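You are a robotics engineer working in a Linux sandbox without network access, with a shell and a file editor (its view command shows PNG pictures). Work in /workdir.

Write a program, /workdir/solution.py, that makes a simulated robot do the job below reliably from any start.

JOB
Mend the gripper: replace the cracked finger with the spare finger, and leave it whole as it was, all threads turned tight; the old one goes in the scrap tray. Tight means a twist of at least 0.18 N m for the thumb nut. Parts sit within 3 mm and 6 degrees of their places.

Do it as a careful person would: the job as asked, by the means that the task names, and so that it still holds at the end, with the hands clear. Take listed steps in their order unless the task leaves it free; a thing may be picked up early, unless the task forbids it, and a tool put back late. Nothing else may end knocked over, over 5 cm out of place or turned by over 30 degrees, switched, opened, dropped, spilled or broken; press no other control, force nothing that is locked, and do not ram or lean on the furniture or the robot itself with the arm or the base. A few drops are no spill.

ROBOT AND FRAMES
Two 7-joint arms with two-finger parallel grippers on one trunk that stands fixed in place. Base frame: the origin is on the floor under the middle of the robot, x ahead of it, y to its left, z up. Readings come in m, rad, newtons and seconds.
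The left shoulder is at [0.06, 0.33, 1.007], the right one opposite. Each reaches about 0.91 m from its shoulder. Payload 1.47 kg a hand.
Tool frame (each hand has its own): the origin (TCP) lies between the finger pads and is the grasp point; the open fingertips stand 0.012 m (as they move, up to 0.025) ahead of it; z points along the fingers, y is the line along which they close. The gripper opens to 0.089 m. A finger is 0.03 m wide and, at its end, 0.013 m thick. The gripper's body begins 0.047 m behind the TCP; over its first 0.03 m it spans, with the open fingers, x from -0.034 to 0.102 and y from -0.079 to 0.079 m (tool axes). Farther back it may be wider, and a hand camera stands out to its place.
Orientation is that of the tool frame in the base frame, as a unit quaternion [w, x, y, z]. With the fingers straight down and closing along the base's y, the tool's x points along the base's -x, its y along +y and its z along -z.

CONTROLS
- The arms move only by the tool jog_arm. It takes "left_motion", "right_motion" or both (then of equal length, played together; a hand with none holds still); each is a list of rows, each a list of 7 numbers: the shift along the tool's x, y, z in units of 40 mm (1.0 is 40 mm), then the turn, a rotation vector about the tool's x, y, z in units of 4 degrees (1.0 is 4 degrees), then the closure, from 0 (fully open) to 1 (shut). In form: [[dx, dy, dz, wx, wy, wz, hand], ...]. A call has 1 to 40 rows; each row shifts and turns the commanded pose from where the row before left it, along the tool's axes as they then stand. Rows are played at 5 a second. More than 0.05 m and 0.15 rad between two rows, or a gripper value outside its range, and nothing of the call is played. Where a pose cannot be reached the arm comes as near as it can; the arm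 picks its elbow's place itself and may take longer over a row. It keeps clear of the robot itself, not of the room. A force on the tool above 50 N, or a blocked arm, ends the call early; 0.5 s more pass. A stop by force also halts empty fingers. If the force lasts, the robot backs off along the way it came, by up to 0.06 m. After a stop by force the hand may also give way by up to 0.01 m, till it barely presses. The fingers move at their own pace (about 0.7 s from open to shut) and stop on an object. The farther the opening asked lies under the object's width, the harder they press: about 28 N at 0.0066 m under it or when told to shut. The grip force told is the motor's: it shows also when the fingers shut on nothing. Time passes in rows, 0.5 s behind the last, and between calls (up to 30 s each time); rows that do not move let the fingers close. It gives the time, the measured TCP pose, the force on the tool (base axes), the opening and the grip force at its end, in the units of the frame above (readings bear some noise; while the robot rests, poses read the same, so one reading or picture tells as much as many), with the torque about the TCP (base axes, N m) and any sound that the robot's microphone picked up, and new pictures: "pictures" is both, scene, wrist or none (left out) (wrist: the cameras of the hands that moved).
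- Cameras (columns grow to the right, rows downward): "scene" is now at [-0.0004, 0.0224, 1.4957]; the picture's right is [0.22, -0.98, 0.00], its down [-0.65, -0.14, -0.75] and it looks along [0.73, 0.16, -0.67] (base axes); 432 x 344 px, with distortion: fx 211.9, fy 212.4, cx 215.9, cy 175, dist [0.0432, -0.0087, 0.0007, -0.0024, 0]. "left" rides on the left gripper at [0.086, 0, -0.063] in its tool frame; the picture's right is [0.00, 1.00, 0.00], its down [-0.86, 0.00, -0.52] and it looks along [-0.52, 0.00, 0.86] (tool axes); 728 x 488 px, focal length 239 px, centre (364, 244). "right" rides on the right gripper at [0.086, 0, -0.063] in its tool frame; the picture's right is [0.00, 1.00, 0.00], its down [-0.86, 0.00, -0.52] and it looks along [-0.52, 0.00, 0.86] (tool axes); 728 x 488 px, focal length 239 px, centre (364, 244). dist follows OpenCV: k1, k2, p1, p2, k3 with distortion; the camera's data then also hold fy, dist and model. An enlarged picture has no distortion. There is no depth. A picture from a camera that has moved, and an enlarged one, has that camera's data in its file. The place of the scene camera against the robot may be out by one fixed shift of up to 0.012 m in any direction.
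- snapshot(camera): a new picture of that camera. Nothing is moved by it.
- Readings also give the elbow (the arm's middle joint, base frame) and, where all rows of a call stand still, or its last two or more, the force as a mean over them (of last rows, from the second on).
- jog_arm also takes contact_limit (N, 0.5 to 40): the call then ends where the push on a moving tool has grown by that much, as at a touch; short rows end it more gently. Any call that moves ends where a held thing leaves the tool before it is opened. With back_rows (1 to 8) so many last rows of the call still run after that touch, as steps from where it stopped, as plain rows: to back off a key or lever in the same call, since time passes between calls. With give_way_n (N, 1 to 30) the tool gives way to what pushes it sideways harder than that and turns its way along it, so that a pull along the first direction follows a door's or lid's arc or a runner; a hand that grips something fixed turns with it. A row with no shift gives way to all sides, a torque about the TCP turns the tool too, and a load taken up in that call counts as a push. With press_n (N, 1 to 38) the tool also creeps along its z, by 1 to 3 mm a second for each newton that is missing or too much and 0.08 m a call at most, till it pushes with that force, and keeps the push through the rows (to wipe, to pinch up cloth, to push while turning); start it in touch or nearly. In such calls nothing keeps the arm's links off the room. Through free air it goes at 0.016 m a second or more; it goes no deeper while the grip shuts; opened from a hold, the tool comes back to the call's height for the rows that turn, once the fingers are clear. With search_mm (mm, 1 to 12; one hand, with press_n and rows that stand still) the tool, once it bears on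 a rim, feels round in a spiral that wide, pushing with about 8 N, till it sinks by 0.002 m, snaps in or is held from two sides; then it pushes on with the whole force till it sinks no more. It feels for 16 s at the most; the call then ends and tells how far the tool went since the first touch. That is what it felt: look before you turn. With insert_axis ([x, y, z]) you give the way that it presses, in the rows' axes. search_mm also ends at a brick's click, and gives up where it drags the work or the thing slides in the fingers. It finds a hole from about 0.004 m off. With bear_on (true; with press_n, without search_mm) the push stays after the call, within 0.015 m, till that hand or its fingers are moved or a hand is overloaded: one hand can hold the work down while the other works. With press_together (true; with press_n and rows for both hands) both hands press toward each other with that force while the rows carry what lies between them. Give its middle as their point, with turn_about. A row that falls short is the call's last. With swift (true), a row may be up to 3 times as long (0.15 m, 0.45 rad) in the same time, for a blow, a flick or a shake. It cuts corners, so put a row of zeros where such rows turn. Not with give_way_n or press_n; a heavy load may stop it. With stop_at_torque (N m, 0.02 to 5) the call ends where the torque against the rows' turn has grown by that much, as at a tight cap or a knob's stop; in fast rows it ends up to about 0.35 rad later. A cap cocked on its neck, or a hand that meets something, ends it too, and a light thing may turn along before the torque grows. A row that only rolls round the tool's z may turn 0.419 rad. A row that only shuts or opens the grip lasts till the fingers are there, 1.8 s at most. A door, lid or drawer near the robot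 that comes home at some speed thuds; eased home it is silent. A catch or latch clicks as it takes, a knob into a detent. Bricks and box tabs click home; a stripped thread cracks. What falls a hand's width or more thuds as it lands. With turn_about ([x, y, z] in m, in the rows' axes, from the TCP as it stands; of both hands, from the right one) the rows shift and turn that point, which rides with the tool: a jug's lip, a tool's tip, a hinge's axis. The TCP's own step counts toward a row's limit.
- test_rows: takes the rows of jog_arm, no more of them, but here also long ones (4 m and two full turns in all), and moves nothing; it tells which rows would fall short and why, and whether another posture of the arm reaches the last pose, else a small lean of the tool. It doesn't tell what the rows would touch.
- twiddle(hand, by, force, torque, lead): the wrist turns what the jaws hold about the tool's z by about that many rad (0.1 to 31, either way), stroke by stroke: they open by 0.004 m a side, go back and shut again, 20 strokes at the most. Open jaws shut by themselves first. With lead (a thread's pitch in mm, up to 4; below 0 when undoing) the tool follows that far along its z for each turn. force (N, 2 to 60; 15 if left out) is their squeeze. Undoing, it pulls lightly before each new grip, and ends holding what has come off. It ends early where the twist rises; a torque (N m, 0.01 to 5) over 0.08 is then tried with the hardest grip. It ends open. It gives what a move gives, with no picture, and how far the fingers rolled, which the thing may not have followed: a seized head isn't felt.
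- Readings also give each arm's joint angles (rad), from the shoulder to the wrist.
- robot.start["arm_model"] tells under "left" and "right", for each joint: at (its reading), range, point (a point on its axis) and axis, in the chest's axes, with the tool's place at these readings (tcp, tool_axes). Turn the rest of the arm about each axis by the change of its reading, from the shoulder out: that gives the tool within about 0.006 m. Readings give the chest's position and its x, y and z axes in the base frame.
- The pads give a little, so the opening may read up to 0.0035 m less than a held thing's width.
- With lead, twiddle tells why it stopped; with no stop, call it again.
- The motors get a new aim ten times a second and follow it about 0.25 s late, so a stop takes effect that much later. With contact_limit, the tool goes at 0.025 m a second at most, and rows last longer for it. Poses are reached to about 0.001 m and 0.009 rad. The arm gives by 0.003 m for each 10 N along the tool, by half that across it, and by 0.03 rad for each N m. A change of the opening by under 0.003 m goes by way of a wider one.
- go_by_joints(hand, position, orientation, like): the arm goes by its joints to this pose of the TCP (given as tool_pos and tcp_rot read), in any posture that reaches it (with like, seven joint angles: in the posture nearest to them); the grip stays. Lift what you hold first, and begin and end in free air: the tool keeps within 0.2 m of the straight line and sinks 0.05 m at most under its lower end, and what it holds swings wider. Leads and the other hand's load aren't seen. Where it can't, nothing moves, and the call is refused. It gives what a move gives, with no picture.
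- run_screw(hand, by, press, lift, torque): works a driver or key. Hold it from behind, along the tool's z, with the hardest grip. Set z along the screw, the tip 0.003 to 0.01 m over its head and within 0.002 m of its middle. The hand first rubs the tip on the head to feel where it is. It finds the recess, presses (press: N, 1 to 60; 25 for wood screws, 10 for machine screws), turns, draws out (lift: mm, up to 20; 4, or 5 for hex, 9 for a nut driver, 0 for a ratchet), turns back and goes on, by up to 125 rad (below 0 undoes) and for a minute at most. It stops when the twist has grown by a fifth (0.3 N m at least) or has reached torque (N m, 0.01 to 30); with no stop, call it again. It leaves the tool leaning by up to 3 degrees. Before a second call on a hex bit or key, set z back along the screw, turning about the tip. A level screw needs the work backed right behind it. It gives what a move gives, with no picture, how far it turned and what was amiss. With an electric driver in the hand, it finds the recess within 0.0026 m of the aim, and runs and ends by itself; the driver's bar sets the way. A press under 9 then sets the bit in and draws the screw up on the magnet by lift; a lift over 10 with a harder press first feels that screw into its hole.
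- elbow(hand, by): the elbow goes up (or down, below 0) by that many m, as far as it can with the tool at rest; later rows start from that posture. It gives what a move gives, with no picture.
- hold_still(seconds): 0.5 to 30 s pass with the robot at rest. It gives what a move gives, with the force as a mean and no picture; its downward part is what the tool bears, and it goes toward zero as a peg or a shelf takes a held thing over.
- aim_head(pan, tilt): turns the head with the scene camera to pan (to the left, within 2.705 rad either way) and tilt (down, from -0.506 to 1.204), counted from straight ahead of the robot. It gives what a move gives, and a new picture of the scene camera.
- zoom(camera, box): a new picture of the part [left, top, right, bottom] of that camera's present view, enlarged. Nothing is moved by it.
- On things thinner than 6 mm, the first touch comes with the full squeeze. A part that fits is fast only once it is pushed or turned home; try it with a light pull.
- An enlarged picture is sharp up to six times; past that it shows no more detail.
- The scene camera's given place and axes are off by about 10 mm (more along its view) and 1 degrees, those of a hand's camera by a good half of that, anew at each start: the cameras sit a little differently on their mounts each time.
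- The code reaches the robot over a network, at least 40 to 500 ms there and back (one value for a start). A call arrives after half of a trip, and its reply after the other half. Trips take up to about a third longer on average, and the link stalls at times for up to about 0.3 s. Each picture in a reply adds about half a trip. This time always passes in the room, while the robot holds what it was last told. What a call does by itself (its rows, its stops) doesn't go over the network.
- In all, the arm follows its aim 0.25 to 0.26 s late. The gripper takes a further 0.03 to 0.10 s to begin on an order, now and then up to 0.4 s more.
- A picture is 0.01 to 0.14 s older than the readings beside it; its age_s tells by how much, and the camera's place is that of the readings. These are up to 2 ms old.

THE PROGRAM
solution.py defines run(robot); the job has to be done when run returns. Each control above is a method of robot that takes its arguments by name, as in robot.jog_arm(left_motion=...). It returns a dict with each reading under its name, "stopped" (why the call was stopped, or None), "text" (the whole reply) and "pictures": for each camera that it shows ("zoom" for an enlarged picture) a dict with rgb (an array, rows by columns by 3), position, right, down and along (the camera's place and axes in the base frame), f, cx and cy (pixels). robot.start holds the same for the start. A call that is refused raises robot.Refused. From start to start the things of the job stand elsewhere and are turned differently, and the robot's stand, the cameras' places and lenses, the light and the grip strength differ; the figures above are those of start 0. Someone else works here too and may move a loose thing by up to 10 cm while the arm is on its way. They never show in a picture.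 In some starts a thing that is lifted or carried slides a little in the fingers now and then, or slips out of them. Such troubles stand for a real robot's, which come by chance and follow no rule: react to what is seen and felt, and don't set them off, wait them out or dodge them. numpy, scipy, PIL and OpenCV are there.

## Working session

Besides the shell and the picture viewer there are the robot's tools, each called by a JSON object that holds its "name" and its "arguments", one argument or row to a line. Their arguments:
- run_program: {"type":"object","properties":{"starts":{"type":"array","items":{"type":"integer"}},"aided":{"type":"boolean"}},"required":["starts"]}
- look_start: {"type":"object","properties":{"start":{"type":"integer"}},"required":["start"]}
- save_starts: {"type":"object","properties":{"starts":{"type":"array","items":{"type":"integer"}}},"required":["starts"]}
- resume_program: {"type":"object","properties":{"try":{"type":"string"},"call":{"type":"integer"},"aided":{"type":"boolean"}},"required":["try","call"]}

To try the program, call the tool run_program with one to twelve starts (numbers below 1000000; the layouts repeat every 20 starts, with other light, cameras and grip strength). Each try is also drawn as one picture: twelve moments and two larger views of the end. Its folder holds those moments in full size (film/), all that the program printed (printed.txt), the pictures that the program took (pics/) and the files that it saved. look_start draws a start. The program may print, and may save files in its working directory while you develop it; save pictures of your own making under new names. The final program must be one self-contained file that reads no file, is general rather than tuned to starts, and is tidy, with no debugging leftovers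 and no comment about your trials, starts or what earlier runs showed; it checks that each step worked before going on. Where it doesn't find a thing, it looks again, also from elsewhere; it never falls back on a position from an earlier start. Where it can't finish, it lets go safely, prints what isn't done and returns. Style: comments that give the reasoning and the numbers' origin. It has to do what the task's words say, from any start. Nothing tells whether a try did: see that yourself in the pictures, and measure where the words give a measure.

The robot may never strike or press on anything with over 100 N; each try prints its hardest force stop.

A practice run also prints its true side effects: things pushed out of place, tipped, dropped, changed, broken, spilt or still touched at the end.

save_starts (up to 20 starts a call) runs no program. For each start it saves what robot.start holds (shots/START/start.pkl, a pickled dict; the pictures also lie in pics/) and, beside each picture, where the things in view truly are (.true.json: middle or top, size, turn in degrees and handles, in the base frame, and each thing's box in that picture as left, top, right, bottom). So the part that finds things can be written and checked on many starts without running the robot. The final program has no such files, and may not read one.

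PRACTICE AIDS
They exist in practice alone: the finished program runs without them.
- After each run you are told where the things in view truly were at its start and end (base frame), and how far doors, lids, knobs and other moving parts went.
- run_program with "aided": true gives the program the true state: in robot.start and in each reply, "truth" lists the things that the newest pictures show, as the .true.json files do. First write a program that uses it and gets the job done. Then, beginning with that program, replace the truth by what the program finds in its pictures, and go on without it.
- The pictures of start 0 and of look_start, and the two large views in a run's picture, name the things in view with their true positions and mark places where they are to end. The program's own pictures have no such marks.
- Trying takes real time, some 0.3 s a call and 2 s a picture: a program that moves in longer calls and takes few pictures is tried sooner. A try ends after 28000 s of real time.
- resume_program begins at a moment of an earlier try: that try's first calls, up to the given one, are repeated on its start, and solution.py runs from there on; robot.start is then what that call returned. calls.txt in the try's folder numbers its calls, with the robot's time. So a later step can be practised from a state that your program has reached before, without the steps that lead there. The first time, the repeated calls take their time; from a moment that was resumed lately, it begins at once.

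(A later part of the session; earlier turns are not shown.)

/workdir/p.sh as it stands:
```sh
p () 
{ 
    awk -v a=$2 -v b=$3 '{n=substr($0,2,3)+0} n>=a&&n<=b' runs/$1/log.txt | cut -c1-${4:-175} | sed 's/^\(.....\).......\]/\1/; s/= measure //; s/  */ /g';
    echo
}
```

```bash
cd /workdir && cat src/30_edges.py src/35_search.py src/40_arm.py
```

```text
# ---------------------------------------------------------------- pictures

class View:
    """A picture, the pose of its camera (axes: right, down, along) and the boxes that may hide things."""

    def __init__(self, picture, camera=None, blockers=()):
        self.camera = camera or Pose(picture["position"], np.column_stack([picture[k] for k in ("right", "down", "along")]))
        self.blockers = list(blockers)
        self.rgb = np.asarray(picture["rgb"], np.float32)
        self.size = np.array(self.rgb.shape[1::-1])
        self.f, self.centre = float(picture["f"]), np.array([picture["cx"], picture["cy"]], float)
        if picture.get("dist") is not None:
            square = np.array([[self.f, 0, picture["cx"]], [0, self.f, picture["cy"]], [0, 0, 1]])
            lens = square + np.diag([0, picture.get("fy", self.f) - self.f, 0])
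            self.rgb = cv2.undistort(self.rgb, lens, np.asarray(picture["dist"], float), None, square)

    def project(self, points):
        local = (np.asarray(points) - self.camera.p) @ self.camera.R
        depth = np.where(local[..., 2:] > 0.01, local[..., 2:], 1e-6)
        return self.centre + self.f * local[..., :2] / depth

    def scale(self, point):
        """Pixels per m at this point."""
        return self.f / max(0.02, (point - self.camera.p) @ self.camera.R[:, 2])

    def sample(self, pixels, image=None):
        """The picture's values at these pixels (whose middles lie at 0.5)."""
        image = self.rgb if image is None else image
        flat = np.clip(pixels.reshape(-1, pixels.shape[-2], 2) - 0.5, -9, 9999).astype(np.float32)
        values = cv2.remap(image, flat, None, cv2.INTER_LINEAR, borderMode=cv2.BORDER_REPLICATE)
        return values.reshape(pixels.shape[:-1] + image.shape[2:])

    def shows(self, points):
        """Which points lie inside the picture and behind none of the blockers."""
        pixels = self.project(points)
        seen = np.all((pixels > 4) & (pixels < self.size - 4), axis=-1)
        for pose, boxes in self.blockers:
            eye = pose.inverse()(self.camera.p)
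            ray = pose.inverse()(points) - eye
            ray = np.where(np.abs(ray) < 1e-9, 1e-9, ray)
            end = 1 - 0.008 / np.linalg.norm(ray, axis=-1)  # a box does not hide what lies on its surface
            for low, high in boxes:
                first, second = (low - eye) / ray, (high - eye) / ray
                near, far = np.minimum(first, second).max(axis=-1), np.maximum(first, second).min(axis=-1)
                seen &= np.maximum(near, 0) > np.minimum(far, end)
        return seen

    def frame(self, points):
        """The box to enlarge so that it holds these points; past six times there is no more detail."""
        pixels = np.clip(self.project(points), 0, self.size)
        low, high = pixels.min(axis=0), pixels.max(axis=0)
        half = self.size / 2 * np.clip(((high - low) / self.size).max(), 1 / 6, 0.98)
        middle = np.clip((low + high) / 2, half, self.size - half)
        return [int(round(value)) for value in (*(middle - half), *(middle + half))]


def share_of(hits, visible, total):
    """The hits among what is visible; a thing that is over half hidden gains nothing by that."""
    return hits / np.maximum(visible, total / 2)


def edge_strength(slope):
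    """Colour change per pixel, squashed to 0..1 so that faint and strong edges count alike."""
    size = np.linalg.norm(slope, axis=-1)
    return size / (size + 6.0)


def across(view, outline):
    """Where the samples lie in the picture, and the unit vectors across the edge there."""
    pixels = view.project(outline[..., 0, :])
    along = view.project(outline[..., 0, :] + 1e-4 * outline[..., 1, :]) - pixels
    along /= np.linalg.norm(along, axis=-1, keepdims=True) + 1e-12
    return pixels, along[..., ::-1] * (-1, 1)


def best_match(view, outline, pose, doubt):
    """Of a grid of poses within doubt of this one, the one that lays the outline on the most edges.

    doubt holds three shifts and three turns. The grid is 1 mm fine; a wide one is done in rounds.
    """
    eye = pose.inverse()(view.camera.p)
    shown = facing(outline, eye)
    shown = shown[view.shows(pose(shown[:, 0]))]
    if len(shown) < 10:
        return pose
    shown = shown[::max(1, len(shown) // 100)]
    lever = np.r_[1, 1, 1, [np.linalg.norm(np.cross(axis, shown[:, 0]), axis=1).mean() for axis in np.eye(3)]]
    gap = 0.001
    while np.prod(2 * np.floor(doubt * lever / gap) + 1) > 12000:
        gap *= 1.2
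    ticks = [np.arange(-count, count + 1) * gap / arm for count, arm in zip(np.floor(doubt * lever / gap), lever)]
    shifts, turns = (np.array(list(itertools.product(*part))) for part in (ticks[:3], ticks[3:]))

    sigma = max(1.0, 0.6 * gap * view.scale(pose(shown[:, 0].mean(axis=0))))
    soft = cv2.GaussianBlur(view.rgb, (0, 0), sigma) * (sigma / 8)
    slopes = [cv2.Sobel(soft, -1, 1, 0), cv2.Sobel(soft, -1, 0, 1)]
    scores = []
    for turn in turns:
        turned = carried(shown, pose.nudged(np.r_[0, 0, 0, turn]))
        pixels = view.project(turned[:, 0] + (shifts @ pose.R.T)[:, None])
        normals = across(view, turned)[1]
        scores.append(edge_strength(sum(view.sample(pixels, slopes[k]) * normals[:, k:k + 1] for k in (0, 1))).mean(axis=1))
    turn, shift = np.unravel_index(np.argmax(scores), (len(turns), len(shifts)))
    best = pose.nudged(np.r_[shifts[shift], turns[turn]])
    return best if gap == 0.001 else best_match(view, outline, best, np.minimum(doubt, gap / lever) * (doubt * lever >= 0.001))


def nearest_edges(view, pixels, normals, reach):
    """Across each sample, the sharpest edge within reach, nearer ones preferred: its offset and weight.

    Taking the broad slope off the fine one keeps soft shadows from passing for edges.
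    """
    offsets = np.arange(-np.ceil(reach) - 10, np.ceil(reach) + 10.1, 0.5)
    middles = pixels[:, None] + offsets[:, None] * normals[:, None]
    profile = np.mean([view.sample(middles + side * normals[:, None, ::-1] * (1, -1)) for side in (-2, 0, 2)], axis=0)
    fine, broad = (2 * ndimage.gaussian_filter1d(profile, sigma, axis=1, order=1) for sigma in (1.8, 8))
    sharp = np.linalg.norm(fine, axis=-1) - np.linalg.norm(broad, axis=-1) > 1.3  # colour steps per pixel; noise has 1
    strength = edge_strength(fine)
    left, mid, right = strength[:, :-2], strength[:, 1:-1], strength[:, 2:]
    nearness = (1 - 0.6 * (offsets[1:-1] / reach) ** 2) * (np.abs(offsets[1:-1]) <= reach)
    merit = mid * nearness * ((mid >= left) & (mid > right) & sharp[:, 1:-1])
    rows, peak = np.arange(len(pixels)), merit.argmax(axis=1)
    left, mid, right = left[rows, peak], mid[rows, peak], right[rows, peak]
    found = merit[rows, peak] > 0
    return offsets[peak + 1] + 0.25 * found * (right - left) / np.maximum(2 * mid - left - right, 1e-6), found * mid


def fit_outline(view, outline, pose, doubt):
    """Finds the outline within doubt of this pose and draws it onto the edges of the picture.

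    Returns the pose and the share of the visible outline that lies within 0.25 mm of an edge. It is
    taken in the direction that fits worst, as any two parallel edges would fit most of a finger.
    """
    doubt = np.asarray(doubt, float)
    pose = best_match(view, outline, pose, doubt)
    free = np.flatnonzero(doubt)
    prior = np.diag((2 / doubt[free]) ** 2)
    step = np.zeros(6)
    for span in (0.0015, 0.001, 0.0007, 0.0005):
        now = pose.nudged(step)
        shown = facing(outline, now.inverse()(view.camera.p))
        part = shown[view.shows(now(shown[:, 0]))]
        if len(part) < 0.2 * len(shown):
            return now, 0.0
        pixels, normals = across(view, carried(part, now))
        scale = view.scale(now(part[:, 0].mean(axis=0)))
        reach, tolerance = max(2.0, span * scale), max(0.6, 0.00025 * scale)
        error, strength = nearest_edges(view, pixels, normals, reach)

        # Robust least squares in the free dimensions, with the doubt as a prior.
        slopes = np.column_stack([
            ((view.project(pose.nudged(step + 1e-5 * np.eye(6)[k])(part[:, 0])) - pixels) * normals).sum(axis=1) / 1e-5
            for k in free])
        change = np.zeros(len(free))
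        for width in np.geomspace(reach, 0.6 * tolerance, 8):
            weighted = slopes.T * strength / (1 + ((error - slopes @ change) / width) ** 2) ** 2 / tolerance ** 2
            change = np.linalg.solve(weighted @ slopes + prior, weighted @ error - prior @ step[free])
        step[free] += change
    hits = (strength > 0) & (np.abs(error - slopes @ change) < tolerance)
    weights = (normals @ spokes(16)[:8, :2].T) ** 2 + 0.1
    worst = (hits @ weights / weights.sum(axis=0)).min()
    return pose.nudged(step), share_of(worst * len(part), len(part), len(shown))


# Ranges of hue (degrees), saturation and brightness. The first two hardly change with the light.
COLOURS = {"red": ((-25, 8), (0.35, 1), (0, 2)),
           "orange": ((9, 32), (0.35, 1), (0, 2)),
           "brass": ((30, 64), (0.35, 1), (0, 2)),
           "blue": ((195, 245), (0.35, 1), (0, 2)),
           "beige": ((22, 64), (0.06, 0.35), (0.15, 2)),
           "grey": ((-30, 330), (0, 0.4), (0.15, 2)),
           "black": ((-30, 330), (0, 1), (0, 0.33))}


def has_colour(rgb, colour):
    hsv = cv2.cvtColor(rgb / np.float32(255), cv2.COLOR_RGB2HSV)
    hsv[..., 0] = (hsv[..., 0] + 30) % 360 - 30
    low, high = np.transpose(COLOURS[colour])
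    return np.all((hsv >= low) & (hsv <= high), axis=-1)


def colour_fit(view, spots, pose):
    """The share of these spots that show their colour."""
    points = pose([point for _, point in spots])
    rgb, seen = view.sample(view.project(points)[None]), view.shows(points)
    hits = [has_colour(rgb, colour)[0, k] for k, (colour, _) in enumerate(spots)]
    return share_of((seen & hits).sum(), seen.sum(), len(spots))


def sweep(view, thing, attitudes, centre, reach, cell=0.0015):
    """Slides the thing, in each of these attitudes, over the level square that reaches this far round centre.

    The picture is redrawn as seen from above, once for each height at which the thing has edges.
    A pose scores by the edges that run the outline's way, times the share of spots with the right
    colour. Yields the best poses, each 0.02 or more from the last ones, with their scores from 0 to 1.
    """
    rim = int(np.hypot(*attitudes[0](thing.outline[:, 0])[:, :2].T).max() / cell) + 2
    count = 2 * round(reach / cell) + 1
    ticks = (np.arange(count + 2 * rim) - rim - count // 2) * cell
    plane = np.stack(np.meshgrid(ticks, ticks, [0.0], indexing="ij"), axis=-1)[:, :, 0] + centre
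    soft = cv2.GaussianBlur(view.rgb, (0, 0), max(0.5, 0.4 * cell * view.scale(centre)))
    eye = view.camera.p - centre

    @functools.lru_cache(maxsize=None)
    def layer(floor):
        points = plane + floor * 2 * cell * UP
        seen = cv2.resize(view.shows(points[::3, ::3]).astype(np.float32), plane.shape[:2])
        rgb = view.sample(view.project(points), soft)
        return rgb, cv2.Sobel(rgb, -1, 0, 1) / 8, cv2.Sobel(rgb, -1, 1, 0) / 8, seen

    @functools.lru_cache(maxsize=None)
    def edges(floor, eighth):
        _, slope_x, slope_y, seen = layer(floor)
        cos, sin = np.float32(np.cos(eighth * np.pi / 8)), np.float32(np.sin(eighth * np.pi / 8))
        crosswise, lengthwise = (np.linalg.norm(slope, axis=-1)
                                 for slope in (cos * slope_y - sin * slope_x, cos * slope_x + sin * slope_y))
        return cv2.blur(edge_strength(np.maximum(crosswise - 2 * lengthwise, 0)[..., None]) * seen, (2, 2))

    @functools.lru_cache(maxsize=None)
    def colours(floor, colour):
        rgb, _, _, seen = layer(floor)
        return cv2.dilate(has_colour(rgb, colour).astype(np.float32), np.ones((3, 3))) * seen

    def share(maps, points, kinds):
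        """For every place of the thing, the mean of these maps at its points."""
        hits, visible = np.zeros((2, count, count), np.float32)
        for (i, j, floor), kind in zip(np.round(points / (cell, cell, 2 * cell)).astype(int) + (rim, rim, 0), kinds):
            hits += maps(floor, kind)[i:i + count, j:j + count]
            visible += layer(floor)[3][i:i + count, j:j + count]
        return hits / np.sqrt(len(points) * np.maximum(visible, len(points) / 2) + 1e-6)  # what is hidden counts half

    best, which = np.zeros((count, count), np.float32), np.zeros((count, count), int)
    for index, attitude in enumerate(attitudes):
        scores = share(colours, attitude([point for _, point in thing.spots]), [colour for colour, _ in thing.spots])
        if scores.max() < 0.3:
            continue
        outline = facing(thing.edges(attitude), eye)
        outline = outline[::max(1, len(outline) // 60)]
        x, y, _ = (outline[:, 1] - np.outer(outline[:, 1, 2], eye / eye[2])).T  # directions as they look from above
        eighths = np.round(np.arctan2(y, x) * 8 / np.pi).astype(int) % 8
        lengthwise = np.abs(np.cos(np.arctan2(y, x) - attitude.yaw)) > 0.8
        for group in (lengthwise, ~lengthwise):
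            scores *= np.sqrt(share(edges, outline[group, 0], eighths[group]).clip(0))
        which[scores > best] = index
        best = np.maximum(best, scores)
    while True:
        i, j = np.unravel_index(best.argmax(), best.shape)
        yield attitudes[which[i, j]].shifted(plane[i + rim, j + rim]), float(best[i, j])
        cv2.circle(best, (int(j), int(i)), round(0.02 / cell), 0, -1)


# ---------------------------------------------------------------- an arm

ROW_SHIFT, ROW_TURN = 0.04, np.radians(4)  # the units of a row of jog_arm
TOUCH = 6.0          # a push that counts as a touch: well over the noise of the force reading
MAX_HEADING = 2.35   # see Arm.heading; the last joint ends at 3.05 and the elbow gives way before that
FREE_SLANT = 0.5     # the hand can lean this far to any side,
MAX_SLANT = 1.05     # and this far with its fingers away from the shoulder; then its palm is near the bench


class Arm:
    """One arm with its gripper and its camera."""

    def __init__(self, robot, side):
        self.robot, self.side = robot, side
        self.sign = 1 if side == "left" else -1
        self.shoulder = np.array([0.06, self.sign * 0.33, 1.007])
        self.read(robot.start)
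        self.wide = View(robot.start["pictures"][side])  # kept for the lens's data
        soft = cv2.blur(self.wide.rgb, (8, 8)) + 1  # most of the room is grey, so its tint is the camera's cast
        self.tint = np.median(soft / soft.mean(axis=2, keepdims=True), axis=(0, 1))
        self.mount = self.pose.inverse() @ self.wide.camera
        self.calibrated = False
        self.closure = 1 - min(1.0, self.opening / WIDEST)
        self.part = None  # what the hand holds,
        self.hold = None  # and that part's pose in the tool frame
        self.resting = False
        self.missed = []  # tool poses that did not work out

    def read(self, reply):
        w, x, y, z = reply[self.side + "_tcp_rot"]
        self.pose = Pose(reply[self.side + "_tool_pos"], Rotation.from_quat([x, y, z, w]).as_matrix())
        self.opening = reply[self.side + "_width"]
        self.wrist = self.sign * reply[self.side + "_joint angles"][6]
        return reply

    def bearing(self, point):
        x, y, _ = point - self.shoulder
        return np.arctan2(y, x)

    def heading(self, pose):
        """Where the camera's side points, counted from straight away from the shoulder.

        With the tool pointing down this is nearly the angle of the last joint.
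        """
        return wrap(pose.yaw - self.bearing(pose.p))

    def slack(self, pose):
        """How much farther the arm could stretch at this pose; below 0 it is out of reach.

        From the arm's model: the wrist lies 0.247 behind the TCP and 0.076 off the tool's axis,
        at most 0.649 from the shoulder. Close under the shoulder the arm is in its own way.
        """
        x, y, z = pose.inverse()(self.shoulder)
        stretch = np.hypot(np.hypot(x, y) - 0.076, z + 0.247)
        return min(0.649 - stretch, stretch - 0.15)

    def strain(self, pose):
        """A cost that keeps planned poses off the arm's limits and off what has failed; infinite beyond the limits."""
        slack, heading = self.slack(pose), abs(self.heading(pose))
        outward = abs(wrap(np.arctan2(pose.R[1, 2], pose.R[0, 2]) - self.bearing(pose.p))) < 0.9
        if slack < 0.002 or heading > MAX_HEADING or (pose.slant > FREE_SLANT + 0.01 and not outward):
            return np.inf
        misses = sum(distance < 0.05 and angle < 0.3 for distance, angle in map(pose.apart, self.missed))
        return 40 * max(0.0, 0.02 - slack) + 0.05 * heading ** 2 + 1.6 * misses

    def way_to(self, goal):
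        """Poses along the straight line to goal, rolling the way that keeps the last joint in its range."""
        start = self.pose
        heading = self.wrist + wrap(self.heading(start) - self.wrist)
        roll = self.heading(goal) - heading + wrap(self.bearing(goal.p) - self.bearing(start.p))
        rest = turn_between(rot(roll * UP) @ start.R, goal.R)
        count = 1 + int(max(start.apart(goal)[0] / 0.02, abs(roll) / 0.12, np.linalg.norm(rest) / 0.08))
        return [Pose(start.p + share * (goal.p - start.p), rot(share * roll * UP) @ start.R @ rot(share * rest))
                for share in np.linspace(0, 1, count + 1)]

    def move(self, *goals, step=0.025, **limits):
        """Goes through these poses, step far in each row. Tells whether nothing stopped it."""
        rows, now = [], self.pose
        for goal in goals:
            distance, angle = now.apart(goal)
            count = 1 + int(max(distance / step, angle / 0.14))
            shift, turn = (goal.p - now.p) / count, turn_between(now.R, goal.R) / count
            rows += [[*(now.R @ rot(k * turn)).T @ shift / ROW_SHIFT, *turn / ROW_TURN, self.closure] for k in range(count)]
            now = goal
        self.resting = False
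        return all(self.play(rows[first:first + 40], **limits) for first in range(0, len(rows), 40))

    def play(self, rows, **limits):
        rows = np.array(rows, float).tolist()
        reply = self.read(self.robot.jog_arm(**{self.side + "_motion": rows}, pictures="none", **limits))
        if self.part and reply["stopped"]:
            self.read(self.robot.hold_still(seconds=0.5))  # empty fingers need a moment to shut
        if self.part and self.opening < 0.007:  # less than any side of any part
            raise Slipped(self)
        return not reply["stopped"]

    def unwind(self, goal):
        """Takes the posture with the elbow straight up: over many moves the joints drift toward their ends."""
        x, y, z, w = Rotation.from_matrix(goal.R).as_quat().tolist()
        self.read(self.robot.go_by_joints(hand=self.side, position=goal.p.tolist(), orientation=[w, x, y, z],
                                          like=[-0.2, -0.5, 0.0, 2.3, 0.0, 1.4, 0.0]))

    def feel(self, *goals):
        """Goes slowly and ends at a touch. At 2 mm a row the late stop adds less than 10 N."""
        return self.move(*goals, step=0.002, contact_limit=TOUCH)

    def lower(self, goal):
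        """Feels its way over the goal and down to it."""
        return self.feel(Pose([*goal.p[:2], self.pose.p[2]], goal.R), goal)

    def wiggle_down(self):
        """Feels round for the hole with the held part and pushes it home."""
        self.play([[0] * 6 + [self.closure]] * 3, press_n=12, search_mm=2, insert_axis=(-self.pose.R[2]).tolist())

    def is_over(self, goal, distance, angle):
        return np.linalg.norm((goal.p - self.pose.p)[:2]) < distance and self.pose.apart(goal)[1] < angle

    def raised(self, by):
        return self.pose.shifted(by * UP)

    def set_fingers(self, opening):
        """Opens the fingers, or with 0 shuts them with their full force."""
        self.part = None
        self.closure = 1 - opening / WIDEST
        self.play([[0] * 6 + [self.closure]] * 2)

    def grip(self, part, hold, width):
        """Shuts the fingers. Tells whether they stopped on something as wide as the part; the pads give a little."""
        self.set_fingers(0)
        if abs(self.opening - width + 0.001) < 0.004:
            self.part, self.hold = part, hold
        return self.part is not None

    def twiddle(self, by, torque):
        """Turns what lies between the fingers along its thread; above 0 tightens. Returns why it stopped."""
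        lead = float(np.copysign(1000 * PITCH, by))
        reply = self.read(self.robot.twiddle(hand=self.side, by=float(by), lead=lead, torque=torque))
        self.closure = 1 - min(1.0, self.opening / WIDEST)
        return reply["stopped"] or ""

    def look(self, points=None, blockers=()):
        """A picture from the hand's camera: all of it, or enlarged on these points."""
        self.wide.camera = self.pose @ self.mount
        if points is None:
            picture = self.robot.snapshot(camera=self.side)["pictures"][self.side]
        else:
            picture = self.robot.zoom(camera=self.side, box=self.wide.frame(points))["pictures"]["zoom"]
        view = View(picture, self.wide.camera, [(self.pose, [PALM, *finger_boxes(self.opening)]), *blockers])
        view.rgb /= self.tint
        return view

    def calibrate(self):
        """The camera sits some mm off its given place; the open fingers in its picture tell by how much."""
        if self.calibrated:
            return
        if self.opening < WIDEST - 0.001:
            self.set_fingers(WIDEST)
        outline = pad_outline()
        view = self.look(self.pose(padded(outline[:, 0], 0.013)))
        view.blockers = []
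        fingers, share = fit_outline(view, outline, self.pose, [0.013] * 3 + [0.012] * 3)
        if share > 0.7:
            self.mount, self.calibrated = fingers.inverse() @ view.camera, True


def padded(points, by):
    """The points, each shifted this far both ways along each axis."""
    return (points[:, None] + by * np.vstack([np.eye(3), -np.eye(3)])).reshape(-1, 3)
```

```bash
cd /workdir && cat src/50_terrain.py src/60_bench.py; cat devtail.py; cat summ.py
```

```text
# ---------------------------------------------------------------- what is in the way

class Terrain:
    """The heights of all that stands on the bench: a map in the fixture's frame, with cells of 1 mm.

    The bench and the loose parts are put 0.003 low: by so much a part's measured height may be out.
    """

    MIDDLE = np.array([400, 700])

    def __init__(self, frame, things):
        self.to_frame = frame.inverse()
        x, y = ((np.arange(2 * half) - half) / 1000 for half in self.MIDDLE)
        # The leaflet stands behind the fixture, 0.15 or more from the studs, and leans back.
        self.heights = np.outer(np.clip((x - 0.15) / 0.3, 0, 0.3), np.abs(y) < 0.25).astype(np.float32) - 0.003
        solids = [self.to_frame(thing.pose(list(itertools.product(*corners.T)))) - 0.003 * bool(thing.grips) * UP
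                  for thing in things for corners in thing.boxes]
        for corners in sorted(solids, key=lambda corners: corners[:, 2].max()):
            cv2.fillConvexPoly(self.heights, cv2.convexHull(self.cells(corners)[:, ::-1].copy()), corners[:, 2].max())
        self.widened = {}

    def cells(self, local):
        return np.clip(np.round(1000 * local[:, :2]) + self.MIDDLE, 0, 2 * self.MIDDLE - 1).astype(np.int32)

    def depths(self, points, margin):
        """How far each point must rise to be above all that lies within margin of it sideways."""
        if margin not in self.widened:
            size = 2 * round(1000 * margin) + 1
            self.widened[margin] = cv2.dilate(self.heights, np.ones((size, size)))
        local = self.to_frame(points)
        return self.widened[margin][tuple(self.cells(local).T)] - local[:, 2]

    def depth(self, points, margin):
        return float(self.depths(points, margin).max())

    def crowding(self, points, margins=(0.001, 0.004, 0.01)):
        """A cost for how close the points come to anything; infinite within the least margin."""
        costs = [cost for margin, cost in zip(margins, (np.inf, 0.8, 0.25)) if self.depth(points, margin) > 0.0003]
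        return max(costs, default=0.0)


def cheapest(options, extra_cost):
    """The best of these (cost, option) pairs and its cost, with the dearer extra_cost reckoned only as needed."""
    best, best_cost = None, np.inf
    for cost, option in sorted(options, key=lambda pair: pair[0]):
        if cost >= best_cost:
            break
        cost += extra_cost(option)
        if cost < best_cost:
            best, best_cost = option, cost
    return best, best_cost


# ---------------------------------------------------------------- looking round the bench

BENCH_HEIGHT = 0.74  # a first guess only: the fixture, once measured, gives the true one
GOOD_FIT = 0.58      # share of an outline on edges: a true fit has about 0.9, a chance one under 0.45
SURE_FIT = 0.72


class Bench:
    """Knows where the things lie, looks for them, and moves the hands among them."""

    def __init__(self, robot):
        self.robot = robot
        self.arms = [Arm(robot, "left"), Arm(robot, "right")]
        self.whole = fixture(sides=(-1, 1))  # as it is to be,
        self.fixture = self.whole            # and, once the side is known, without the loose parts
        self.tray = tray()
        self.nut = thumb_nut()
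        self.collar = collar()
        self.old = finger("cracked finger", "beige")
        self.spare = finger("spare finger", "orange")
        self.side = None    # of the cracked finger: 1 is the fixture's left, -1 its right
        self.sightings = 1  # of the fixture, so far

    @property
    def stud(self):
        """The pose on the bench under the cracked finger's stud."""
        return self.fixture.pose @ Pose((0, self.side * STUD_Y, 0))

    def on_bench(self, point):
        return np.array([*point[:2], self.fixture.pose.p[2]])

    def things(self, but=None):
        for arm in self.arms:
            if arm.part:
                arm.part.pose = arm.pose @ arm.hold
        everything = (self.fixture, self.tray, self.nut, self.collar, self.old, self.spare)
        return [thing for thing in everything if thing.pose and thing is not but]

    def terrain(self, but=None):
        return Terrain(self.fixture.pose, self.things(but))

    def parking(self, but):
        """The terrain for a part that is put aside: it must not lie where the new finger will cover it."""
        return Terrain(self.fixture.pose, [self.whole, *self.things(but)])

    def blockers(self, but=None):
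        return [(thing.pose, thing.boxes) for thing in self.things(but)]

    def nearest_arm(self, point):
        return min(self.arms, key=lambda arm: np.linalg.norm(point - arm.shoulder))

    def seat(self, part):
        """The part's pose on the stud; for the nut, where it rests on the thread's first turn."""
        height = {self.nut: NUT_SEAT + THREAD, self.collar: COLLAR_SEAT}.get(part, FINGER_SEAT)
        return self.stud.shifted(height * UP)

    def on_stud(self, pose):
        return np.linalg.norm((pose.p - self.stud.p)[:2]) < 0.004 and pose.p[2] - self.stud.p[2] > 0.04

    # -- moving

    def rest(self, arm):
        """Takes a hand out of the way: high, and a little outside its shoulder."""
        if not arm.resting:
            goal = downward(arm.shoulder + (0.32, arm.sign * 0.06, 0.04), arm.sign * 0.2)
            if self.fixture.pose:
                self.fly(arm, goal)
            else:
                arm.move(*arm.way_to(goal)[1:])
            if arm.pose.apart(goal)[0] < 0.1:  # by its joints the arm needs free air
                arm.unwind(goal)
            arm.resting = True

    def safe_heights(self, arm, way):
        """For these poses, the heights that keep hand and load 0.009 over all that is known.

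        Away from its start the hand also stays over the height of the tray: someone may have moved it.
        """
        terrain = self.terrain(but=arm.part)
        body = hand_body(round(arm.opening, 3))
        if arm.part:
            body = np.vstack([body, arm.hold(arm.part.body)])
        heights = []
        for pose in way:
            unseen = self.tray.height * min(1.0, pose.apart(way[0])[0] / 0.15 + (arm.part is None))
            rise = max(terrain.depth(pose(body), 0.012), self.fixture.pose.p[2] + unseen - pose(body)[:, 2].min())
            heights.append(pose.p[2] + rise + 0.009)
        heights = ndimage.maximum_filter1d(heights, 3)
        return np.minimum(np.maximum.accumulate(heights), np.maximum.accumulate(heights[::-1])[::-1])  # no dips

    def clear(self, arm):
        """Raises the hand out from among the things."""
        rise = self.safe_heights(arm, [arm.pose])[0] - arm.pose.p[2]
        if rise > 0.004:
            arm.move(arm.raised(rise))

    def fly(self, arm, goal):
        """Goes to goal, or as low over it as is safe. A load is kept low, so it has not far to fall.

        Tells whether the arm could reach that far.
        """
        way = arm.way_to(goal)
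        way = [Pose([*pose.p[:2], height if arm.part else max(height, pose.p[2])], pose.R)
               for pose, height in zip(way, self.safe_heights(arm, way))]
        if not arm.move(*way, *[goal] * bool(goal.p[2] > way[-1].p[2])):
            arm.feel(arm.raised(0.02))
            raise Trouble(f"the {arm.side} arm was stopped on its way")
        return arm.is_over(goal, 0.012, 0.08)

    def go(self, arm, goal, opening=None):
        """Flies one hand to goal, with the other out of the way and, if asked, the fingers set."""
        for other in self.arms:
            if other is not arm:
                self.rest(other)
        if opening and abs(arm.opening - opening) > 0.003:
            self.clear(arm)
            arm.set_fingers(opening)
        if not self.fly(arm, goal):
            arm.missed.append(goal)
            self.rest(arm)
            self.fly(arm, goal)

    def overlook(self, arm, point):
        """Brings the hand's camera about 0.24 over a point of the bench, leaning out if that is beyond the arm."""
        bearing, terrain = arm.bearing(point), self.terrain(but=arm.part)
        poses = [(back + lean, downward(level(self.on_bench(point), bearing)((-back, 0, 0.17)), bearing, 0.1 + lean))
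                 for back in np.arange(0, 0.4, 0.04) for lean in (back, 2 * back)]
        pose, _ = cheapest(poses, lambda pose: arm.strain(pose) + terrain.crowding(pose(hand_body(WIDEST)), (0.02,)))
        if pose:
            self.go(arm, pose)
            if not arm.part:
                arm.calibrate()

    # -- measuring

    def measure(self, arm, thing, guesses):
        """Fits the thing in enlarged pictures and returns its pose, or None if it is not there.

        Each guess is a pose, the frame in which that may be shifted and turned, and by how much.
        The likeliest come first; a later one must fit clearly better.
        """
        blockers = self.blockers(None if thing is self.fixture else thing)
        best, to_beat, pictured = None, GOOD_FIT, None
        for pose, frame, doubt in guesses:
            if pictured is None or pose.apart(pictured)[0] > 0.01:
                view, pictured = arm.look(padded(pose(thing.outline[:, 0]), max(doubt[:3]) + 0.004), blockers), pose
            fitted, share = fit_outline(view, carried(thing.edges(pose), frame.inverse()), frame, doubt)
            pose = fitted @ frame.inverse() @ pose
            if share > to_beat and (thing is self.fixture or self.plausible(view, thing, pose)):
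                best, to_beat = pose, share + 0.07
                if share > SURE_FIT:
                    break
        return best

    def plausible(self, view, part, pose):
        """Whether a fitted part is above the bench, shows its colour, and is not its twin on the sound side."""
        twin = self.seat(part).nudged((0, -2 * self.side * STUD_Y, 0, 0, 0, 0))
        return (pose(part.body)[:, 2].min() > self.stud.p[2] - 0.005 and colour_fit(view, part.spots, pose) >= 0.5
                and np.linalg.norm(pose(part.middle) - twin(part.middle)) > 0.025)

    def guesses_near(self, part, pose):
        """The ways in which a part may lie within a few mm of this pose."""
        swivel = 0.3 * abs(np.sin(pose.tilt)) if part.round else 0.09
        if self.on_stud(pose):  # there it can only sit higher, tip and swivel
            pose = level(pose.p, pose.yaw)
            yield pose, pose, (0.002, 0.002, 0.006, 0.06, 0.15, swivel)
            yield pose, pose, (0.002, 0.002, 0.012, 0.06, 0.25, 8 * swivel)
            return
        middle = pose(part.middle)
        frame, rise = level(middle, pose.yaw), self.terrain(but=part).depth(middle[None], 0)
        floor = middle + rise * UP if self.stud.p[2] - middle[2] < rise < 0.006 else self.on_bench(middle)
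        lying = part.lying(part.settled(pose.R), floor)
        head = level(lying(part.grips[0][0]))
        for turn in (0, np.pi) if part.round and swivel > 0.1 else (0,):  # on its side the nut looks much alike either way
            yield head @ level(np.zeros(3), turn) @ head.inverse() @ lying, frame, (0.007, 0.007, 0.0009, 0.008, 0.008, swivel)
        yield pose, frame, (0.008, 0.008, 0.012, 0.3, 0.25, swivel)  # it leans on something

    def guesses_round(self, arm, part, middle, reach):
        """Guesses for a loose part: its last place, then any attitude on the bench.

        One that fell from higher than the tray may also lie on the fixture or, if it is long, lean on something.
        """
        searches = [(self.on_bench(middle), reach, 0)]
        if part.pose:
            yield from self.guesses_near(part, part.pose)
            if part.pose.p[2] - self.stud.p[2] > self.tray.height:
                searches.append((self.fixture.pose((0, 0, COLLAR_SEAT - 0.004)), 0.09, 0))
                pitches = () if part.round else (0.4, -0.4, 0.8, -0.8)
                searches += [(self.on_bench(part.pose(part.middle)), 0.1, pitch) for pitch in pitches]
        view = arm.look(blockers=self.blockers(part))
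        for (centre, reach, pitch), tilt in itertools.product(searches, part.rests):
            for guess, score in itertools.islice(sweep(view, part, part.attitudes(tilt, pitch), centre, reach), 3):
                if score > 0.25:
                    yield from self.guesses_near(part, guess)

    def inspect(self, arm):
        """Measures how the held part sits. Between the pads it can slide in x and z and pivot about y."""
        pivot = arm.pose @ Pose((0, 0, tip_reach(arm.opening) - 0.005))
        pose = self.measure(arm, arm.part, [(arm.pose @ arm.hold, pivot, (far, 0.0006, far, 0.01, 50 * far, 0.01))
                                            for far in (0.005, 0.012)])
        if pose:
            arm.hold = arm.pose.inverse() @ pose
        return pose is not None

    def align(self, arm):
        """Corrects the hand's place by the fixture in its picture: the reading is only good to a mm."""
        seen = self.measure(arm, self.fixture, [(self.fixture.pose, self.fixture.pose, [0.003] * 3 + [0.008] * 3)])
        if seen:
            top = self.stud((0, 0, STUD_TOP))
            error = seen(self.fixture.pose.inverse()(top)) - top
            self.sightings += 1  # the fixture's place is the mean of all sightings
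            self.fixture.pose = self.fixture.pose.shifted(error / self.sightings)
            arm.pose = arm.pose.shifted(error / self.sightings - error)

    # -- finding

    def find_fixture(self):
        """Finds the fixture from the head, then measures it with the nearer hand."""
        picture = self.robot.start["pictures"]["scene"]
        for pan in (None, 0.0, 0.7, -0.7):
            if pan is not None:
                for arm in self.arms:
                    self.rest(arm)
                picture = self.robot.aim_head(pan=pan, tilt=0.8)["pictures"]["scene"]
            if self.spot_fixture(View(picture)) and self.measure_fixture():
                return
        raise Trouble("the gripper to be mended was not found")

    def spot_fixture(self, view):
        """The head's picture gives the fixture to about 0.04; its fingers face the robot."""
        bearing = np.arctan2(view.camera.R[1, 2], view.camera.R[0, 2])
        middle = level((0, 0, BENCH_HEIGHT), bearing)((0.65, 0, 0))
        attitudes = [level(np.zeros(3), bearing + turn) for turn in np.radians(np.arange(-75, 76, 3))]
        rough, _ = next(sweep(view, self.fixture, attitudes, middle, 0.5, 0.003))
        box = view.frame(padded(rough(self.fixture.outline[:, 0]), 0.12))
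        near = View(self.robot.zoom(camera="scene", box=box)["pictures"]["zoom"])
        pose, score = next(sweep(near, self.fixture, attitudes, rough.p, 0.08, 0.002))
        self.fixture.pose = pose if score > 0.25 else None
        return score > 0.25

    def measure_fixture(self):
        rough = self.fixture.pose
        arm = self.nearest_arm(rough.p)
        self.overlook(arm, rough((-0.02, 0, 0)))
        view = arm.look()
        attitudes = [level(np.zeros(3), rough.yaw + turn) for turn in np.radians(np.arange(-12, 13, 2))]
        guess, _ = next(sweep(view, self.fixture, attitudes, rough.p, 0.07))
        self.fixture.pose = guess
        pose = self.measure(arm, self.fixture, [(guess, guess, (0.005, 0.005, 0.008, 0.008, 0.008, 0.04))])
        self.whole.pose = pose and level(pose((0, 0, STUD_TOP)) - STUD_TOP * UP, pose.yaw)
        if pose is None:
            return False

        # The sound finger is orange like the spare; the cracked one has faded to beige.
        spots = [(colour, point) for colour, point in self.spare.spots if colour == "orange" and point[0] < -0.02]
        orange = {side: colour_fit(view, spots, pose @ Pose((0, side * STUD_Y, FINGER_SEAT))) for side in (-1, 1)}
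        sound = max(orange, key=orange.get)
        if orange[sound] - orange[-sound] < 0.4:
            raise Trouble("it cannot be seen which finger is the cracked one")
        self.fixture, self.side = fixture(sides=(sound,)), -sound
        self.fixture.pose = self.whole.pose
        self.old.pose, self.collar.pose = self.seat(self.old), self.seat(self.collar)
        self.nut.pose = self.stud.shifted(NUT_SEAT * UP)
        return True

    def spot(self, arm, thing, middle, reach):
        """Looks for a loose thing this far round a point, from where the hand is. Tells whether it was seen."""
        if thing is self.tray:
            pose = self.spot_tray(arm.look(blockers=self.blockers(thing)), middle, reach)
        else:
            pose = self.measure(arm, thing, self.guesses_round(arm, thing, middle, reach))
        thing.pose = pose or thing.pose
        return pose is not None

    def spot_tray(self, view, middle, reach):
        """For the tray the sweep's 2 or 3 mm will do. Half hidden, it is given the benefit of its last place."""
        attitudes = [level(np.zeros(3), yaw) for yaw in np.radians(np.arange(0, 180, 3))]
        pose, score = next(sweep(view, self.tray, attitudes, self.on_bench(middle), reach))
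        if self.tray.pose:
            _, unmoved = next(sweep(view, self.tray, [Pose(np.zeros(3), self.tray.pose.R)], self.tray.pose.p, 0.003))
            if unmoved > 0.75 * score:
                pose = self.tray.pose
        return pose if score > 0.25 else None

    def review(self, arm):
        """Looks again at the loose things near the hand: one may have been moved to where it is to go."""
        for thing in self.things(but=self.fixture):
            if thing is not arm.part and not self.on_stud(thing.pose) and np.linalg.norm(thing.pose.p - arm.pose.p) < 0.2:
                self.spot(arm, thing, thing.pose.p, 0.12)

    def find(self, thing, arm):
        """Looks for a loose thing from where the hand is, from over its last place, then all over the bench."""
        places = [thing.pose.p] if thing.pose else []
        places += [self.fixture.pose((x, y, 0)) for x in (-0.02, -0.16, 0.12) for y in (0, -0.2, 0.2, -0.4, 0.4)]
        if self.spot(arm, thing, arm.pose.p, 0.25):
            return
        for place in places:
            looker = arm if arm.part else self.nearest_arm(place)
            self.overlook(looker, place)
            if self.spot(looker, thing, place, 0.25):
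                return
        raise Trouble(f"the {thing.name} was not found")


# ======== development logging
import time as _time, traceback as _tb
np.set_printoptions(precision=1, suppress=True, linewidth=220)
_LOG = []; _N = [0]; _T = [0.0]; _J = [None]; _Z = [0]; _TRUTH = [None]
def _log(*a):
    with open('log.txt', 'a') as f: f.write(f'[{_N[0]:3d} {_T[0]:6.1f}] ' + ' '.join(str(x) for x in a) + '\n')
def _P(p):
    if p is None: return 'None'
    j = _J[0]
    if j and j.side: p = j.stud.inverse() @ p
    return f'{p.p*1e3} y{np.degrees(p.yaw):.1f} t{np.degrees(p.tilt):.1f}'
class _Robot:
    def __init__(s, r):
        s._r = r; s.start = r.start; s.Refused = r.Refused
        if 'left' not in r.start['pictures'] or 'right' not in r.start['pictures']:
            s.start = dict(r.hold_still(seconds=0.5)); s.start['pictures'] = {k: r.snapshot(camera=k)['pictures'][k] for k in ('left', 'right', 'scene')}
    def __getattr__(s, name):
        def call(**kw):
            r = getattr(s._r, name)(**kw); _N[0] += 1; _T[0] = r.get('time_s', _T[0])
            _Z[0] += name == 'zoom'
            if r.get('truth'): _TRUTH[0] = r['truth']
            if name in ('jog_arm', 'twiddle', 'go_by_joints', 'elbow'):
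                side = kw.get('hand') or ('left' if 'left_motion' in kw else 'right')
                w, x, y, z = r[side + '_tcp_rot']; P = Pose(r[side + '_tool_pos'], Rotation.from_quat([x, y, z, w]).as_matrix())
                o = {k: (len(v) if 'motion' in k else v) for k, v in kw.items() if k not in ('pictures', 'hand', 'insert_axis', 'position', 'orientation', 'like')}
                ex = [l for l in r['text'].split('\n') if not l.startswith(('left_', 'right_', 'chest', 'head', 'time', 'stopped', 'left joints', 'right joints'))]
                _log(' ', name[:3], side[0], *[f'{k[:2]}={v:.3g}' for k, v in o.items()], _P(P), 'F', np.round(r[side + '_force']).astype(int),
                     'w', round(r[side + '_width'] * 1e3, 1), 'q', np.array(r[side + '_joint angles']), (r['stopped'] or '').replace('the force on the tool changed by as much as was asked','TOUCH')[:150].split('; the commanded')[0], *ex)
            return r
        return call
def _wrap(cls, name, show=None):
    f = getattr(cls, name)
    def g(s, *a, **k):
        nm = [getattr(x, 'name', getattr(x, 'side', x if isinstance(x, (str, float)) else '')) for x in a]
        if show is None: _log('>', name, *nm)
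        r = f(s, *a, **k)
        if show: _log('=', name, *nm, show(s, a, r))
        return r
    setattr(cls, name, g)
for _n in ('pick', 'place', 'deliver', 'bring', 'find', 'recover', 'drag_out', 'unscrew', 'tighten'): _wrap(Job, _n)
_wrap(Job, 'nut_rise', lambda s, a, r: round(r * 1e3, 2))
_wrap(Job, 'plan_grasp', lambda s, a, r: f'{r[0].side} {_P(r[1])} open {r[3]:.3f}' if r else 'None')
_wrap(Arm, 'wiggle_down')
_move = Arm.move
def _m(s, *goals, **k):
    ok = _move(s, *goals, **k); d, a = s.pose.apart(goals[-1])
    if ok and (d > 0.0045 or a > 0.04): _log('= OFF', (s.pose.p - goals[-1].p) * 1e3, round(a, 3))
    return ok
Arm.move = _m
_wrap(Job, 'inspect', lambda s, a, r: f'{r} {a[0].hold.p*1e3} pitch {np.degrees(np.arctan2(a[0].hold.R[0,2],-a[0].hold.R[2,2])):.1f}')
_wrap(Arm, 'calibrate', lambda s, a, r: f'{s.side} {s.calibrated} {s.mount.p*1e3}')
_fit = fit_outline; _SH = []; _K = [0, 0]
import pickle as _pk
def fit_outline(view, outline, pose, doubt):
    p, sh = _fit(view, outline, pose, doubt); _SH.append(f'{sh:.2f}')
    _K[:] = [_N[0], _K[1] + 1 if _K[0] == _N[0] else 0]; tag = f'fit{_N[0]:03d}' + ('', 'b', 'c', 'd', 'e')[min(_K[1], 4)]
    im = view.rgb.clip(0, 255).astype(np.uint8)[..., ::-1].copy(); pts = facing(carried(outline, p), view.camera.p)[:, 0]
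    for q, ok in zip(view.project(pts), view.shows(pts)):
        if abs(q).max() < 5000: cv2.circle(im, (int(q[0] * 4 - 2), int(q[1] * 4 - 2)), 5, (0, 255, 0) if ok else (255, 0, 255), -1, shift=2)
    cv2.putText(im, f'{sh:.2f}', (660, 20), 0, 0.6, (0, 0, 255), 2)
    cv2.imwrite(tag + '.jpg', im, [1, 80])
    _pk.dump(dict(cam=(view.camera.p, view.camera.R), f=view.f, c=view.centre, blockers=[(q.p, q.R, b) for q, b in view.blockers], guess=(pose.p, pose.R),
                  outline=outline.astype(np.float32), z=_Z[0], doubt=doubt), open(tag + '.pkl', 'wb'))
    return p, sh
def _shown(s, a, r):
    t = ' '.join(_SH[-14:]); del _SH[:]; return f'{t} {_P(r)}'
_wrap(Bench, 'measure', _shown)
_wrap(Bench, 'spot_tray', _shown)
_sweep = sweep; _DUMP = True
def sweep(view, thing, *a):
    if _DUMP and not getattr(view, 'dumped', 0):
        view.dumped = 1
        _pk.dump(dict(cam=(view.camera.p, view.camera.R), f=view.f, c=view.centre, blockers=[(q.p, q.R, b) for q, b in view.blockers], name=thing.name, centre=a[1], reach=a[2],
                      png=cv2.imencode('.png', view.rgb.clip(0, 255).astype(np.uint8))[1]), open(f'sweep{_N[0]:03d}.pkl', 'wb'))
    for p, sc in _sweep(view, thing, *a):
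        _SH.append(f's{sc:.2f}'); yield p, sc
_init = Job.__init__
def _i(s, r): _init(s, r); _J[0] = s
Job.__init__ = _i
_run = run
def run(robot):
    try: _run(_Robot(robot))
    except Exception: _log(_tb.format_exc()); print(_tb.format_exc()[-600:])
    if _J[0] and _J[0].side: _log('stud', _J[0].stud.p * 1e3, np.degrees(_J[0].stud.yaw))
import sys,re,glob,numpy as np
def vec(l):
    m=re.search(r'\[([-\d. ]+)\] (y|pitch )(-?[\d.]+)( t([\d.]+))?',l[12:]); return (np.array(m.group(1).split(),float),float(m.group(3)),float(m.group(5) or 0)) if m else None
for d in sorted(sys.argv[1:],key=lambda d:(d.split('_')[0],int(d.split('start')[-1]))):
    L=open(d+'/log.txt').read().split('\n'); out=[]; hold=None; last={}; tr=1
    for l in L:
        if not l.startswith('['):
            if 'Error' in l: out.append('CRASH:'+l[:80])
            continue
        n=l[1:l.index(' ',4) if l[4]!=' ' else 4].strip(); b=l[l.index(']')+2:]
        if b.startswith('> drag_out'): out.append(f'DRAG@{n}')
        elif b.startswith('= plan_grasp') and 'None' in b: pass
        elif b.startswith('= plan_grasp'):
            v=vec(l); w=b.split(); out.append('P:'+w[2][:3]+('L' if ' left ' in b else 'R')+('' if v[2]>172 else f'/{180-v[2]:.0f}')); hold=None
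        elif b.startswith('> recover'): out.append(f'RECOVER@{n}')
        elif b.startswith('= OFF'): out.append(f'OFF@{n}'+b[5:].replace('  ',' '))
        elif b.startswith('DROP'): out.append(f'DROP@{n}:'+b[5:8])
        elif b.startswith('> wiggle'): out.append(f'WIGGLE@{n}')
        elif b.startswith('= inspect'):
            v=vec(l)
            if 'False' in b: out.append(f'inspFail@{n}')
            elif hold and (abs(v[0]-hold[0]).max()>1.2 or abs(v[1]-hold[1])>3.5): out.append(f'SLID@{n}{(v[0]-hold[0]).round(1)}{v[1]-hold[1]:.0f}')
            hold=v
        elif b.startswith(('= measure','= spot_tray')) and 'None' in b: out.append(f'none@{n}:{b.split()[3][:3] if "meas" in b else "tray"}')
        elif b.startswith('= spot_tray'): tr=min(tr,float(re.search(r's(\d\.\d\d)',b).group(1)))
        elif 'stopped in' in b:
            v=vec(l); out.append(f'T@{n}(z{v[0][2]:.0f})' if 'TOUCH' in b else '' if 'it sank' in b or 'left the tool' in b else f'STOP@{n}:{b.split("stopped in")[1][:70]}')
        elif b.strip().startswith('twi'):
            out.append('tw'+re.search(r'rolled: (\S+)',b).group(1)[:3]+('!' if 'rose to' in b else '')+('off' if 'come off' in b else ''))
        elif b.startswith('= calib') and 'False' in b: out.append(f'NOCAL@{n}')
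        if re.search(r'sound|thud|crack[s ]|click|heard',b) and 'cracked' not in b: out.append(f'SOUND@{n}')
        if b.startswith('= measure') and 'None' not in b:
            k=b.split()[3][:3]; sh=[float(x) for x in re.findall(r' (\d\.\d\d)(?= )',b)]; last[k]=min(last.get(k,1),max(sh[-3:],default=1))
            v=vec(l)
            if v[2]>15 and k!='gri': out.append(f'tilt@{n}:{k}{v[2]:.0f}')
    print(d.split('/')[-1],n,' '.join(out).replace('tw-15 tw-15','tw-15x2').replace('tw15. tw15.','tw15x2'),'|',*[f'{k}{v:.2f}' for k,v in last.items()],f'tray{tr:.2f}')
```

```bash
cd /workdir && . ./p.sh; p 032_start100 80 100 200 | sed 's/ q \[[^]]*\]//' | cut -c1-230
```

```text
[ 80 286.2] left cracked finger s0.15 s0.15 s0.20 s0.17 s0.15 s0.22 s0.18 s0.16 s0.18 s0.15 s0.15 s0.18 s0.15 s0.14 None
[ 81 298.1] jog l le=6 [ -6.8 102.4 168.2] y-15.6 t174.1 F [0 0 0] w 60.0 
[ 81 298.1] = calibrate left True [ 89. 0.3 -62.2]
[ 85 298.1] left cracked finger 0.12 0.12 s0.32 0.50 0.73 [-22.5 97.4 5.7] y54.4 t5.1
[ 85 298.1] > bring cracked finger on the bench
[ 85 298.1] > pick cracked finger on the bench
[ 85 298.1] = plan_grasp cracked finger on the bench None
[ 85 298.1] > drag_out cracked finger
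[ 86 306.0] jog l le=20 [-275. 327.2 309.2] y11.0 t180.0 F [0 0 0] w 60.0 
[ 87 307.1] go_ l [-274.8 326.6 307.6] y11.4 t179.9 F [ 1 -1 1] w 60.0 
[ 88 308.8] jog r ri=2 [-278.7 -453. 306.2] y-11.7 t179.7 F [0 0 0] w 2.5 
[ 89 315.9] jog r ri=32 [-62.6 33.5 94.6] y90.0 t179.8 F [0 0 0] w 2.5 
[ 90 315.9] right gripper 0.93 [ 1.1 36.8 0.1] y-0.1 t0.3
[ 91 322.7] jog r ri=29 co=6 [-61.6 34.2 41.6] y90.0 t180.0 F [0 0 0] w 2.5 
[ 92 324.6] jog r ri=12 pr=6 [-66.8 28.1 35.9] y90.0 t180.0 F [0 0 0] w 2.5 stopped in row 7 (right hand): the force on the tool passed its limit at 50 N (t
[ 93 325.7] jog r ri=2 [-66.5 29.7 62.2] y90.0 t179.9 F [0 0 0] w 2.5 stops so far: 1, the hardest at 50 N
[ 94 327.1] jog r ri=2 [-66.4 29.7 62.4] y90.0 t179.9 F [0 0 0] w 60.0 stops so far: 1, the hardest at 50 N
[ 94 327.1] > find cracked finger right
[ 96 327.1] right cracked finger 0.08 0.16 s0.18 s0.14 s0.11 s0.21 s0.14 s0.13 None
[ 97 337.7] jog r ri=31 [-278.9 -455.2 306.4] y-11.9 t179.8 F [0 0 0] w 60.0 stops so far: 1, the hardest at 50 N
[ 98 338.6] go_ r [-279.6 -453.7 307.5] y-11.7 t179.9 F [ 1 0 -1] w 60.0 stops so far: 1, the hardest at 50 N
[ 99 343.3] jog l le=20 [-45.2 76.7 170.4] y-19.3 t174.3 F [0 0 0] w 60.0 stops so far: 1, the hardest at 50 N
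[ 99 343.3] = calibrate left True [ 89. 0.3 -62.2]
```

```bash
cd /workdir && python3 summ.py runs/032_start105 | cut -c1-2500; grep -n "spot_tray\|drag_out\|DROP\|RESULT" runs/032_start105/log.txt | cut -c1-170 | head -60
```

```text
032_start105 501 none@10:spa none@12:spa tw-14 tw-14 tw-8. T@43(z99) P:colL P:craL DROP@76:cra RECOVER@78 none@89:cra DRAG@94 T@98(z65) tilt@103:cra17 DRAG@103 OFF@108 [ -0.7 -1.2 -14.2] 0.003 DRAG@147 none@150:gri  none@156:cra P:craL OFF@166 [3.7 1.8 4.2] 0.016 tilt@173:cra29 SLID@173[-11.    0.3  31.4]30 OFF@174 [-3.1 0.3 -4. ] 0.016 P:craL DROP@206:cra RECOVER@208 none@214:cra P:craL none@229:tray none@231:thu none@233:col tilt@234:cra27 SLID@234[11.8  0.9 34. ]-28 none@237:thu none@239:col T@241(z57) SLID@244[-2.  -0.4 -3.7]3 OFF@245 [ 4.1 -2.9 3.8] 0.01 tilt@248:col17 none@251:cra inspFail@251 none@256:col tilt@258:cra15 SLID@258[ -7.5   0.2 -19.4]15 tilt@264:cra15 SLID@264[ -2.3  -0.2 -20.1]15 OFF@265 [-1.7 1.5 -7.6] 0.016 none@266:tray none@270:spa SLID@271[ 0.4 -0.2 -5.1]3 T@272(z32) P:spaL P:spaL DROP@289:spa RECOVER@291 P:spaL T@302(z52) P:spaL/23 none@314:cra T@316(z59) OFF@320 [ 1.4 -4.4 11.8] 0.007 none@324:cra T@326(z59) OFF@330 [ 3.9 -1.6 10.9] 0.014 none@332:thu none@334:col none@336:cra T@338(z58) OFF@342 [1.4 1.3 8.6] 0.003 none@346:cra SLID@347[-2.   0.   1.3]5 T@348(z52) SLID@351[-3.8  0.   2.9]9 OFF@352 [ 2. -2.5 9.5] 0.01 none@355:col none@357:cra SLID@358[-1.6 -0.2  1.1]4 T@359(z50) SLID@362[-2.1 -0.1  0.9]6 OFF@363 [ 2.7 2.6 10.4] 0.008 none@367:cra OFF@369 [ 1.3 -5.9 7.5] 0.018 none@373:cra T@375(z53) OFF@379 [1.8 2.5 9.6] 0.008 none@383:cra T@384(z51) tilt@389:spa18 P:spaL tilt@391:spa18 tilt@395:spa18 OFF@396 [0.9 0.4 5.9] 0.008 none@400:cra T@402(z37) SLID@405[-2.1 -0.1  2.6]11 none@408:thu none@410:col none@412:cra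 P:craL P:craL DROP@427:cra RECOVER@429 none@441:cra tilt@449:cra91 DRAG@449 P:spaL DROP@456:spa RECOVER@458 none@466:spa none@475:spa P:spaL none@490:tray none@492:thu none@494:col | gri0.87 spa0.70 thu0.25 col0.17 cra0.33 tray0.67
9:[  9   16.4] = spot_tray   0.25 s0.67 [-107.9   48.4    0. ] y89.9 t0.0
101:[ 76  302.1] DROP cracked finger [-9.5 67.6 95.3] y-16.0 t0.3
116:[ 94  324.6] > drag_out cracked finger
128:[103  344.4] > drag_out cracked finger
141:[147  361.7] > drag_out cracked finger
186:[199  468.8] RESULT ok cracked finger [-66.6 107.7  22.8] y18.6 t14.2 76 123
197:[206  487.1] DROP cracked finger [-27.3  42.4  95.8] y28.6 t0.3
224:[229  539.6] = spot_tray   0.12 s0.04 s0.00 None
259:[266  584.7] = spot_tray   0.12 s0.11 s0.00 None
270:[276  596.2] RESULT ok cracked finger [-48.8  83.9  -0.1] y28.8 t0.1 206 70
290:[289  628.2] DROP spare finger [ -9.  -27.8  84.7] y19.6 t0.5
436:[417  809.2] RESULT ok spare finger [  6.9 -65.9  -0.5] y2.2 t0.1 289 128
451:[427  836.0] DROP cracked finger [ 0.7 26.2 94.6] y10.4 t0.3
466:[449  859.6] > drag_out cracked finger
467:[449  859.6] RESULT FAIL the cracked finger lies where no hand can get at it [ 9.  47.3 13. ] y-16.1 t90.7
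478:[456  893.8] DROP spare finger [-10.1  -5.7  86. ] y-10.7 t0.5
509:[490  959.6] = spot_tray   0.12 s0.05 s0.00 None
519:[499  970.1] RESULT ok spare finger [-37.5  15.8   0.5] y29.8 t0.4 456 43
```

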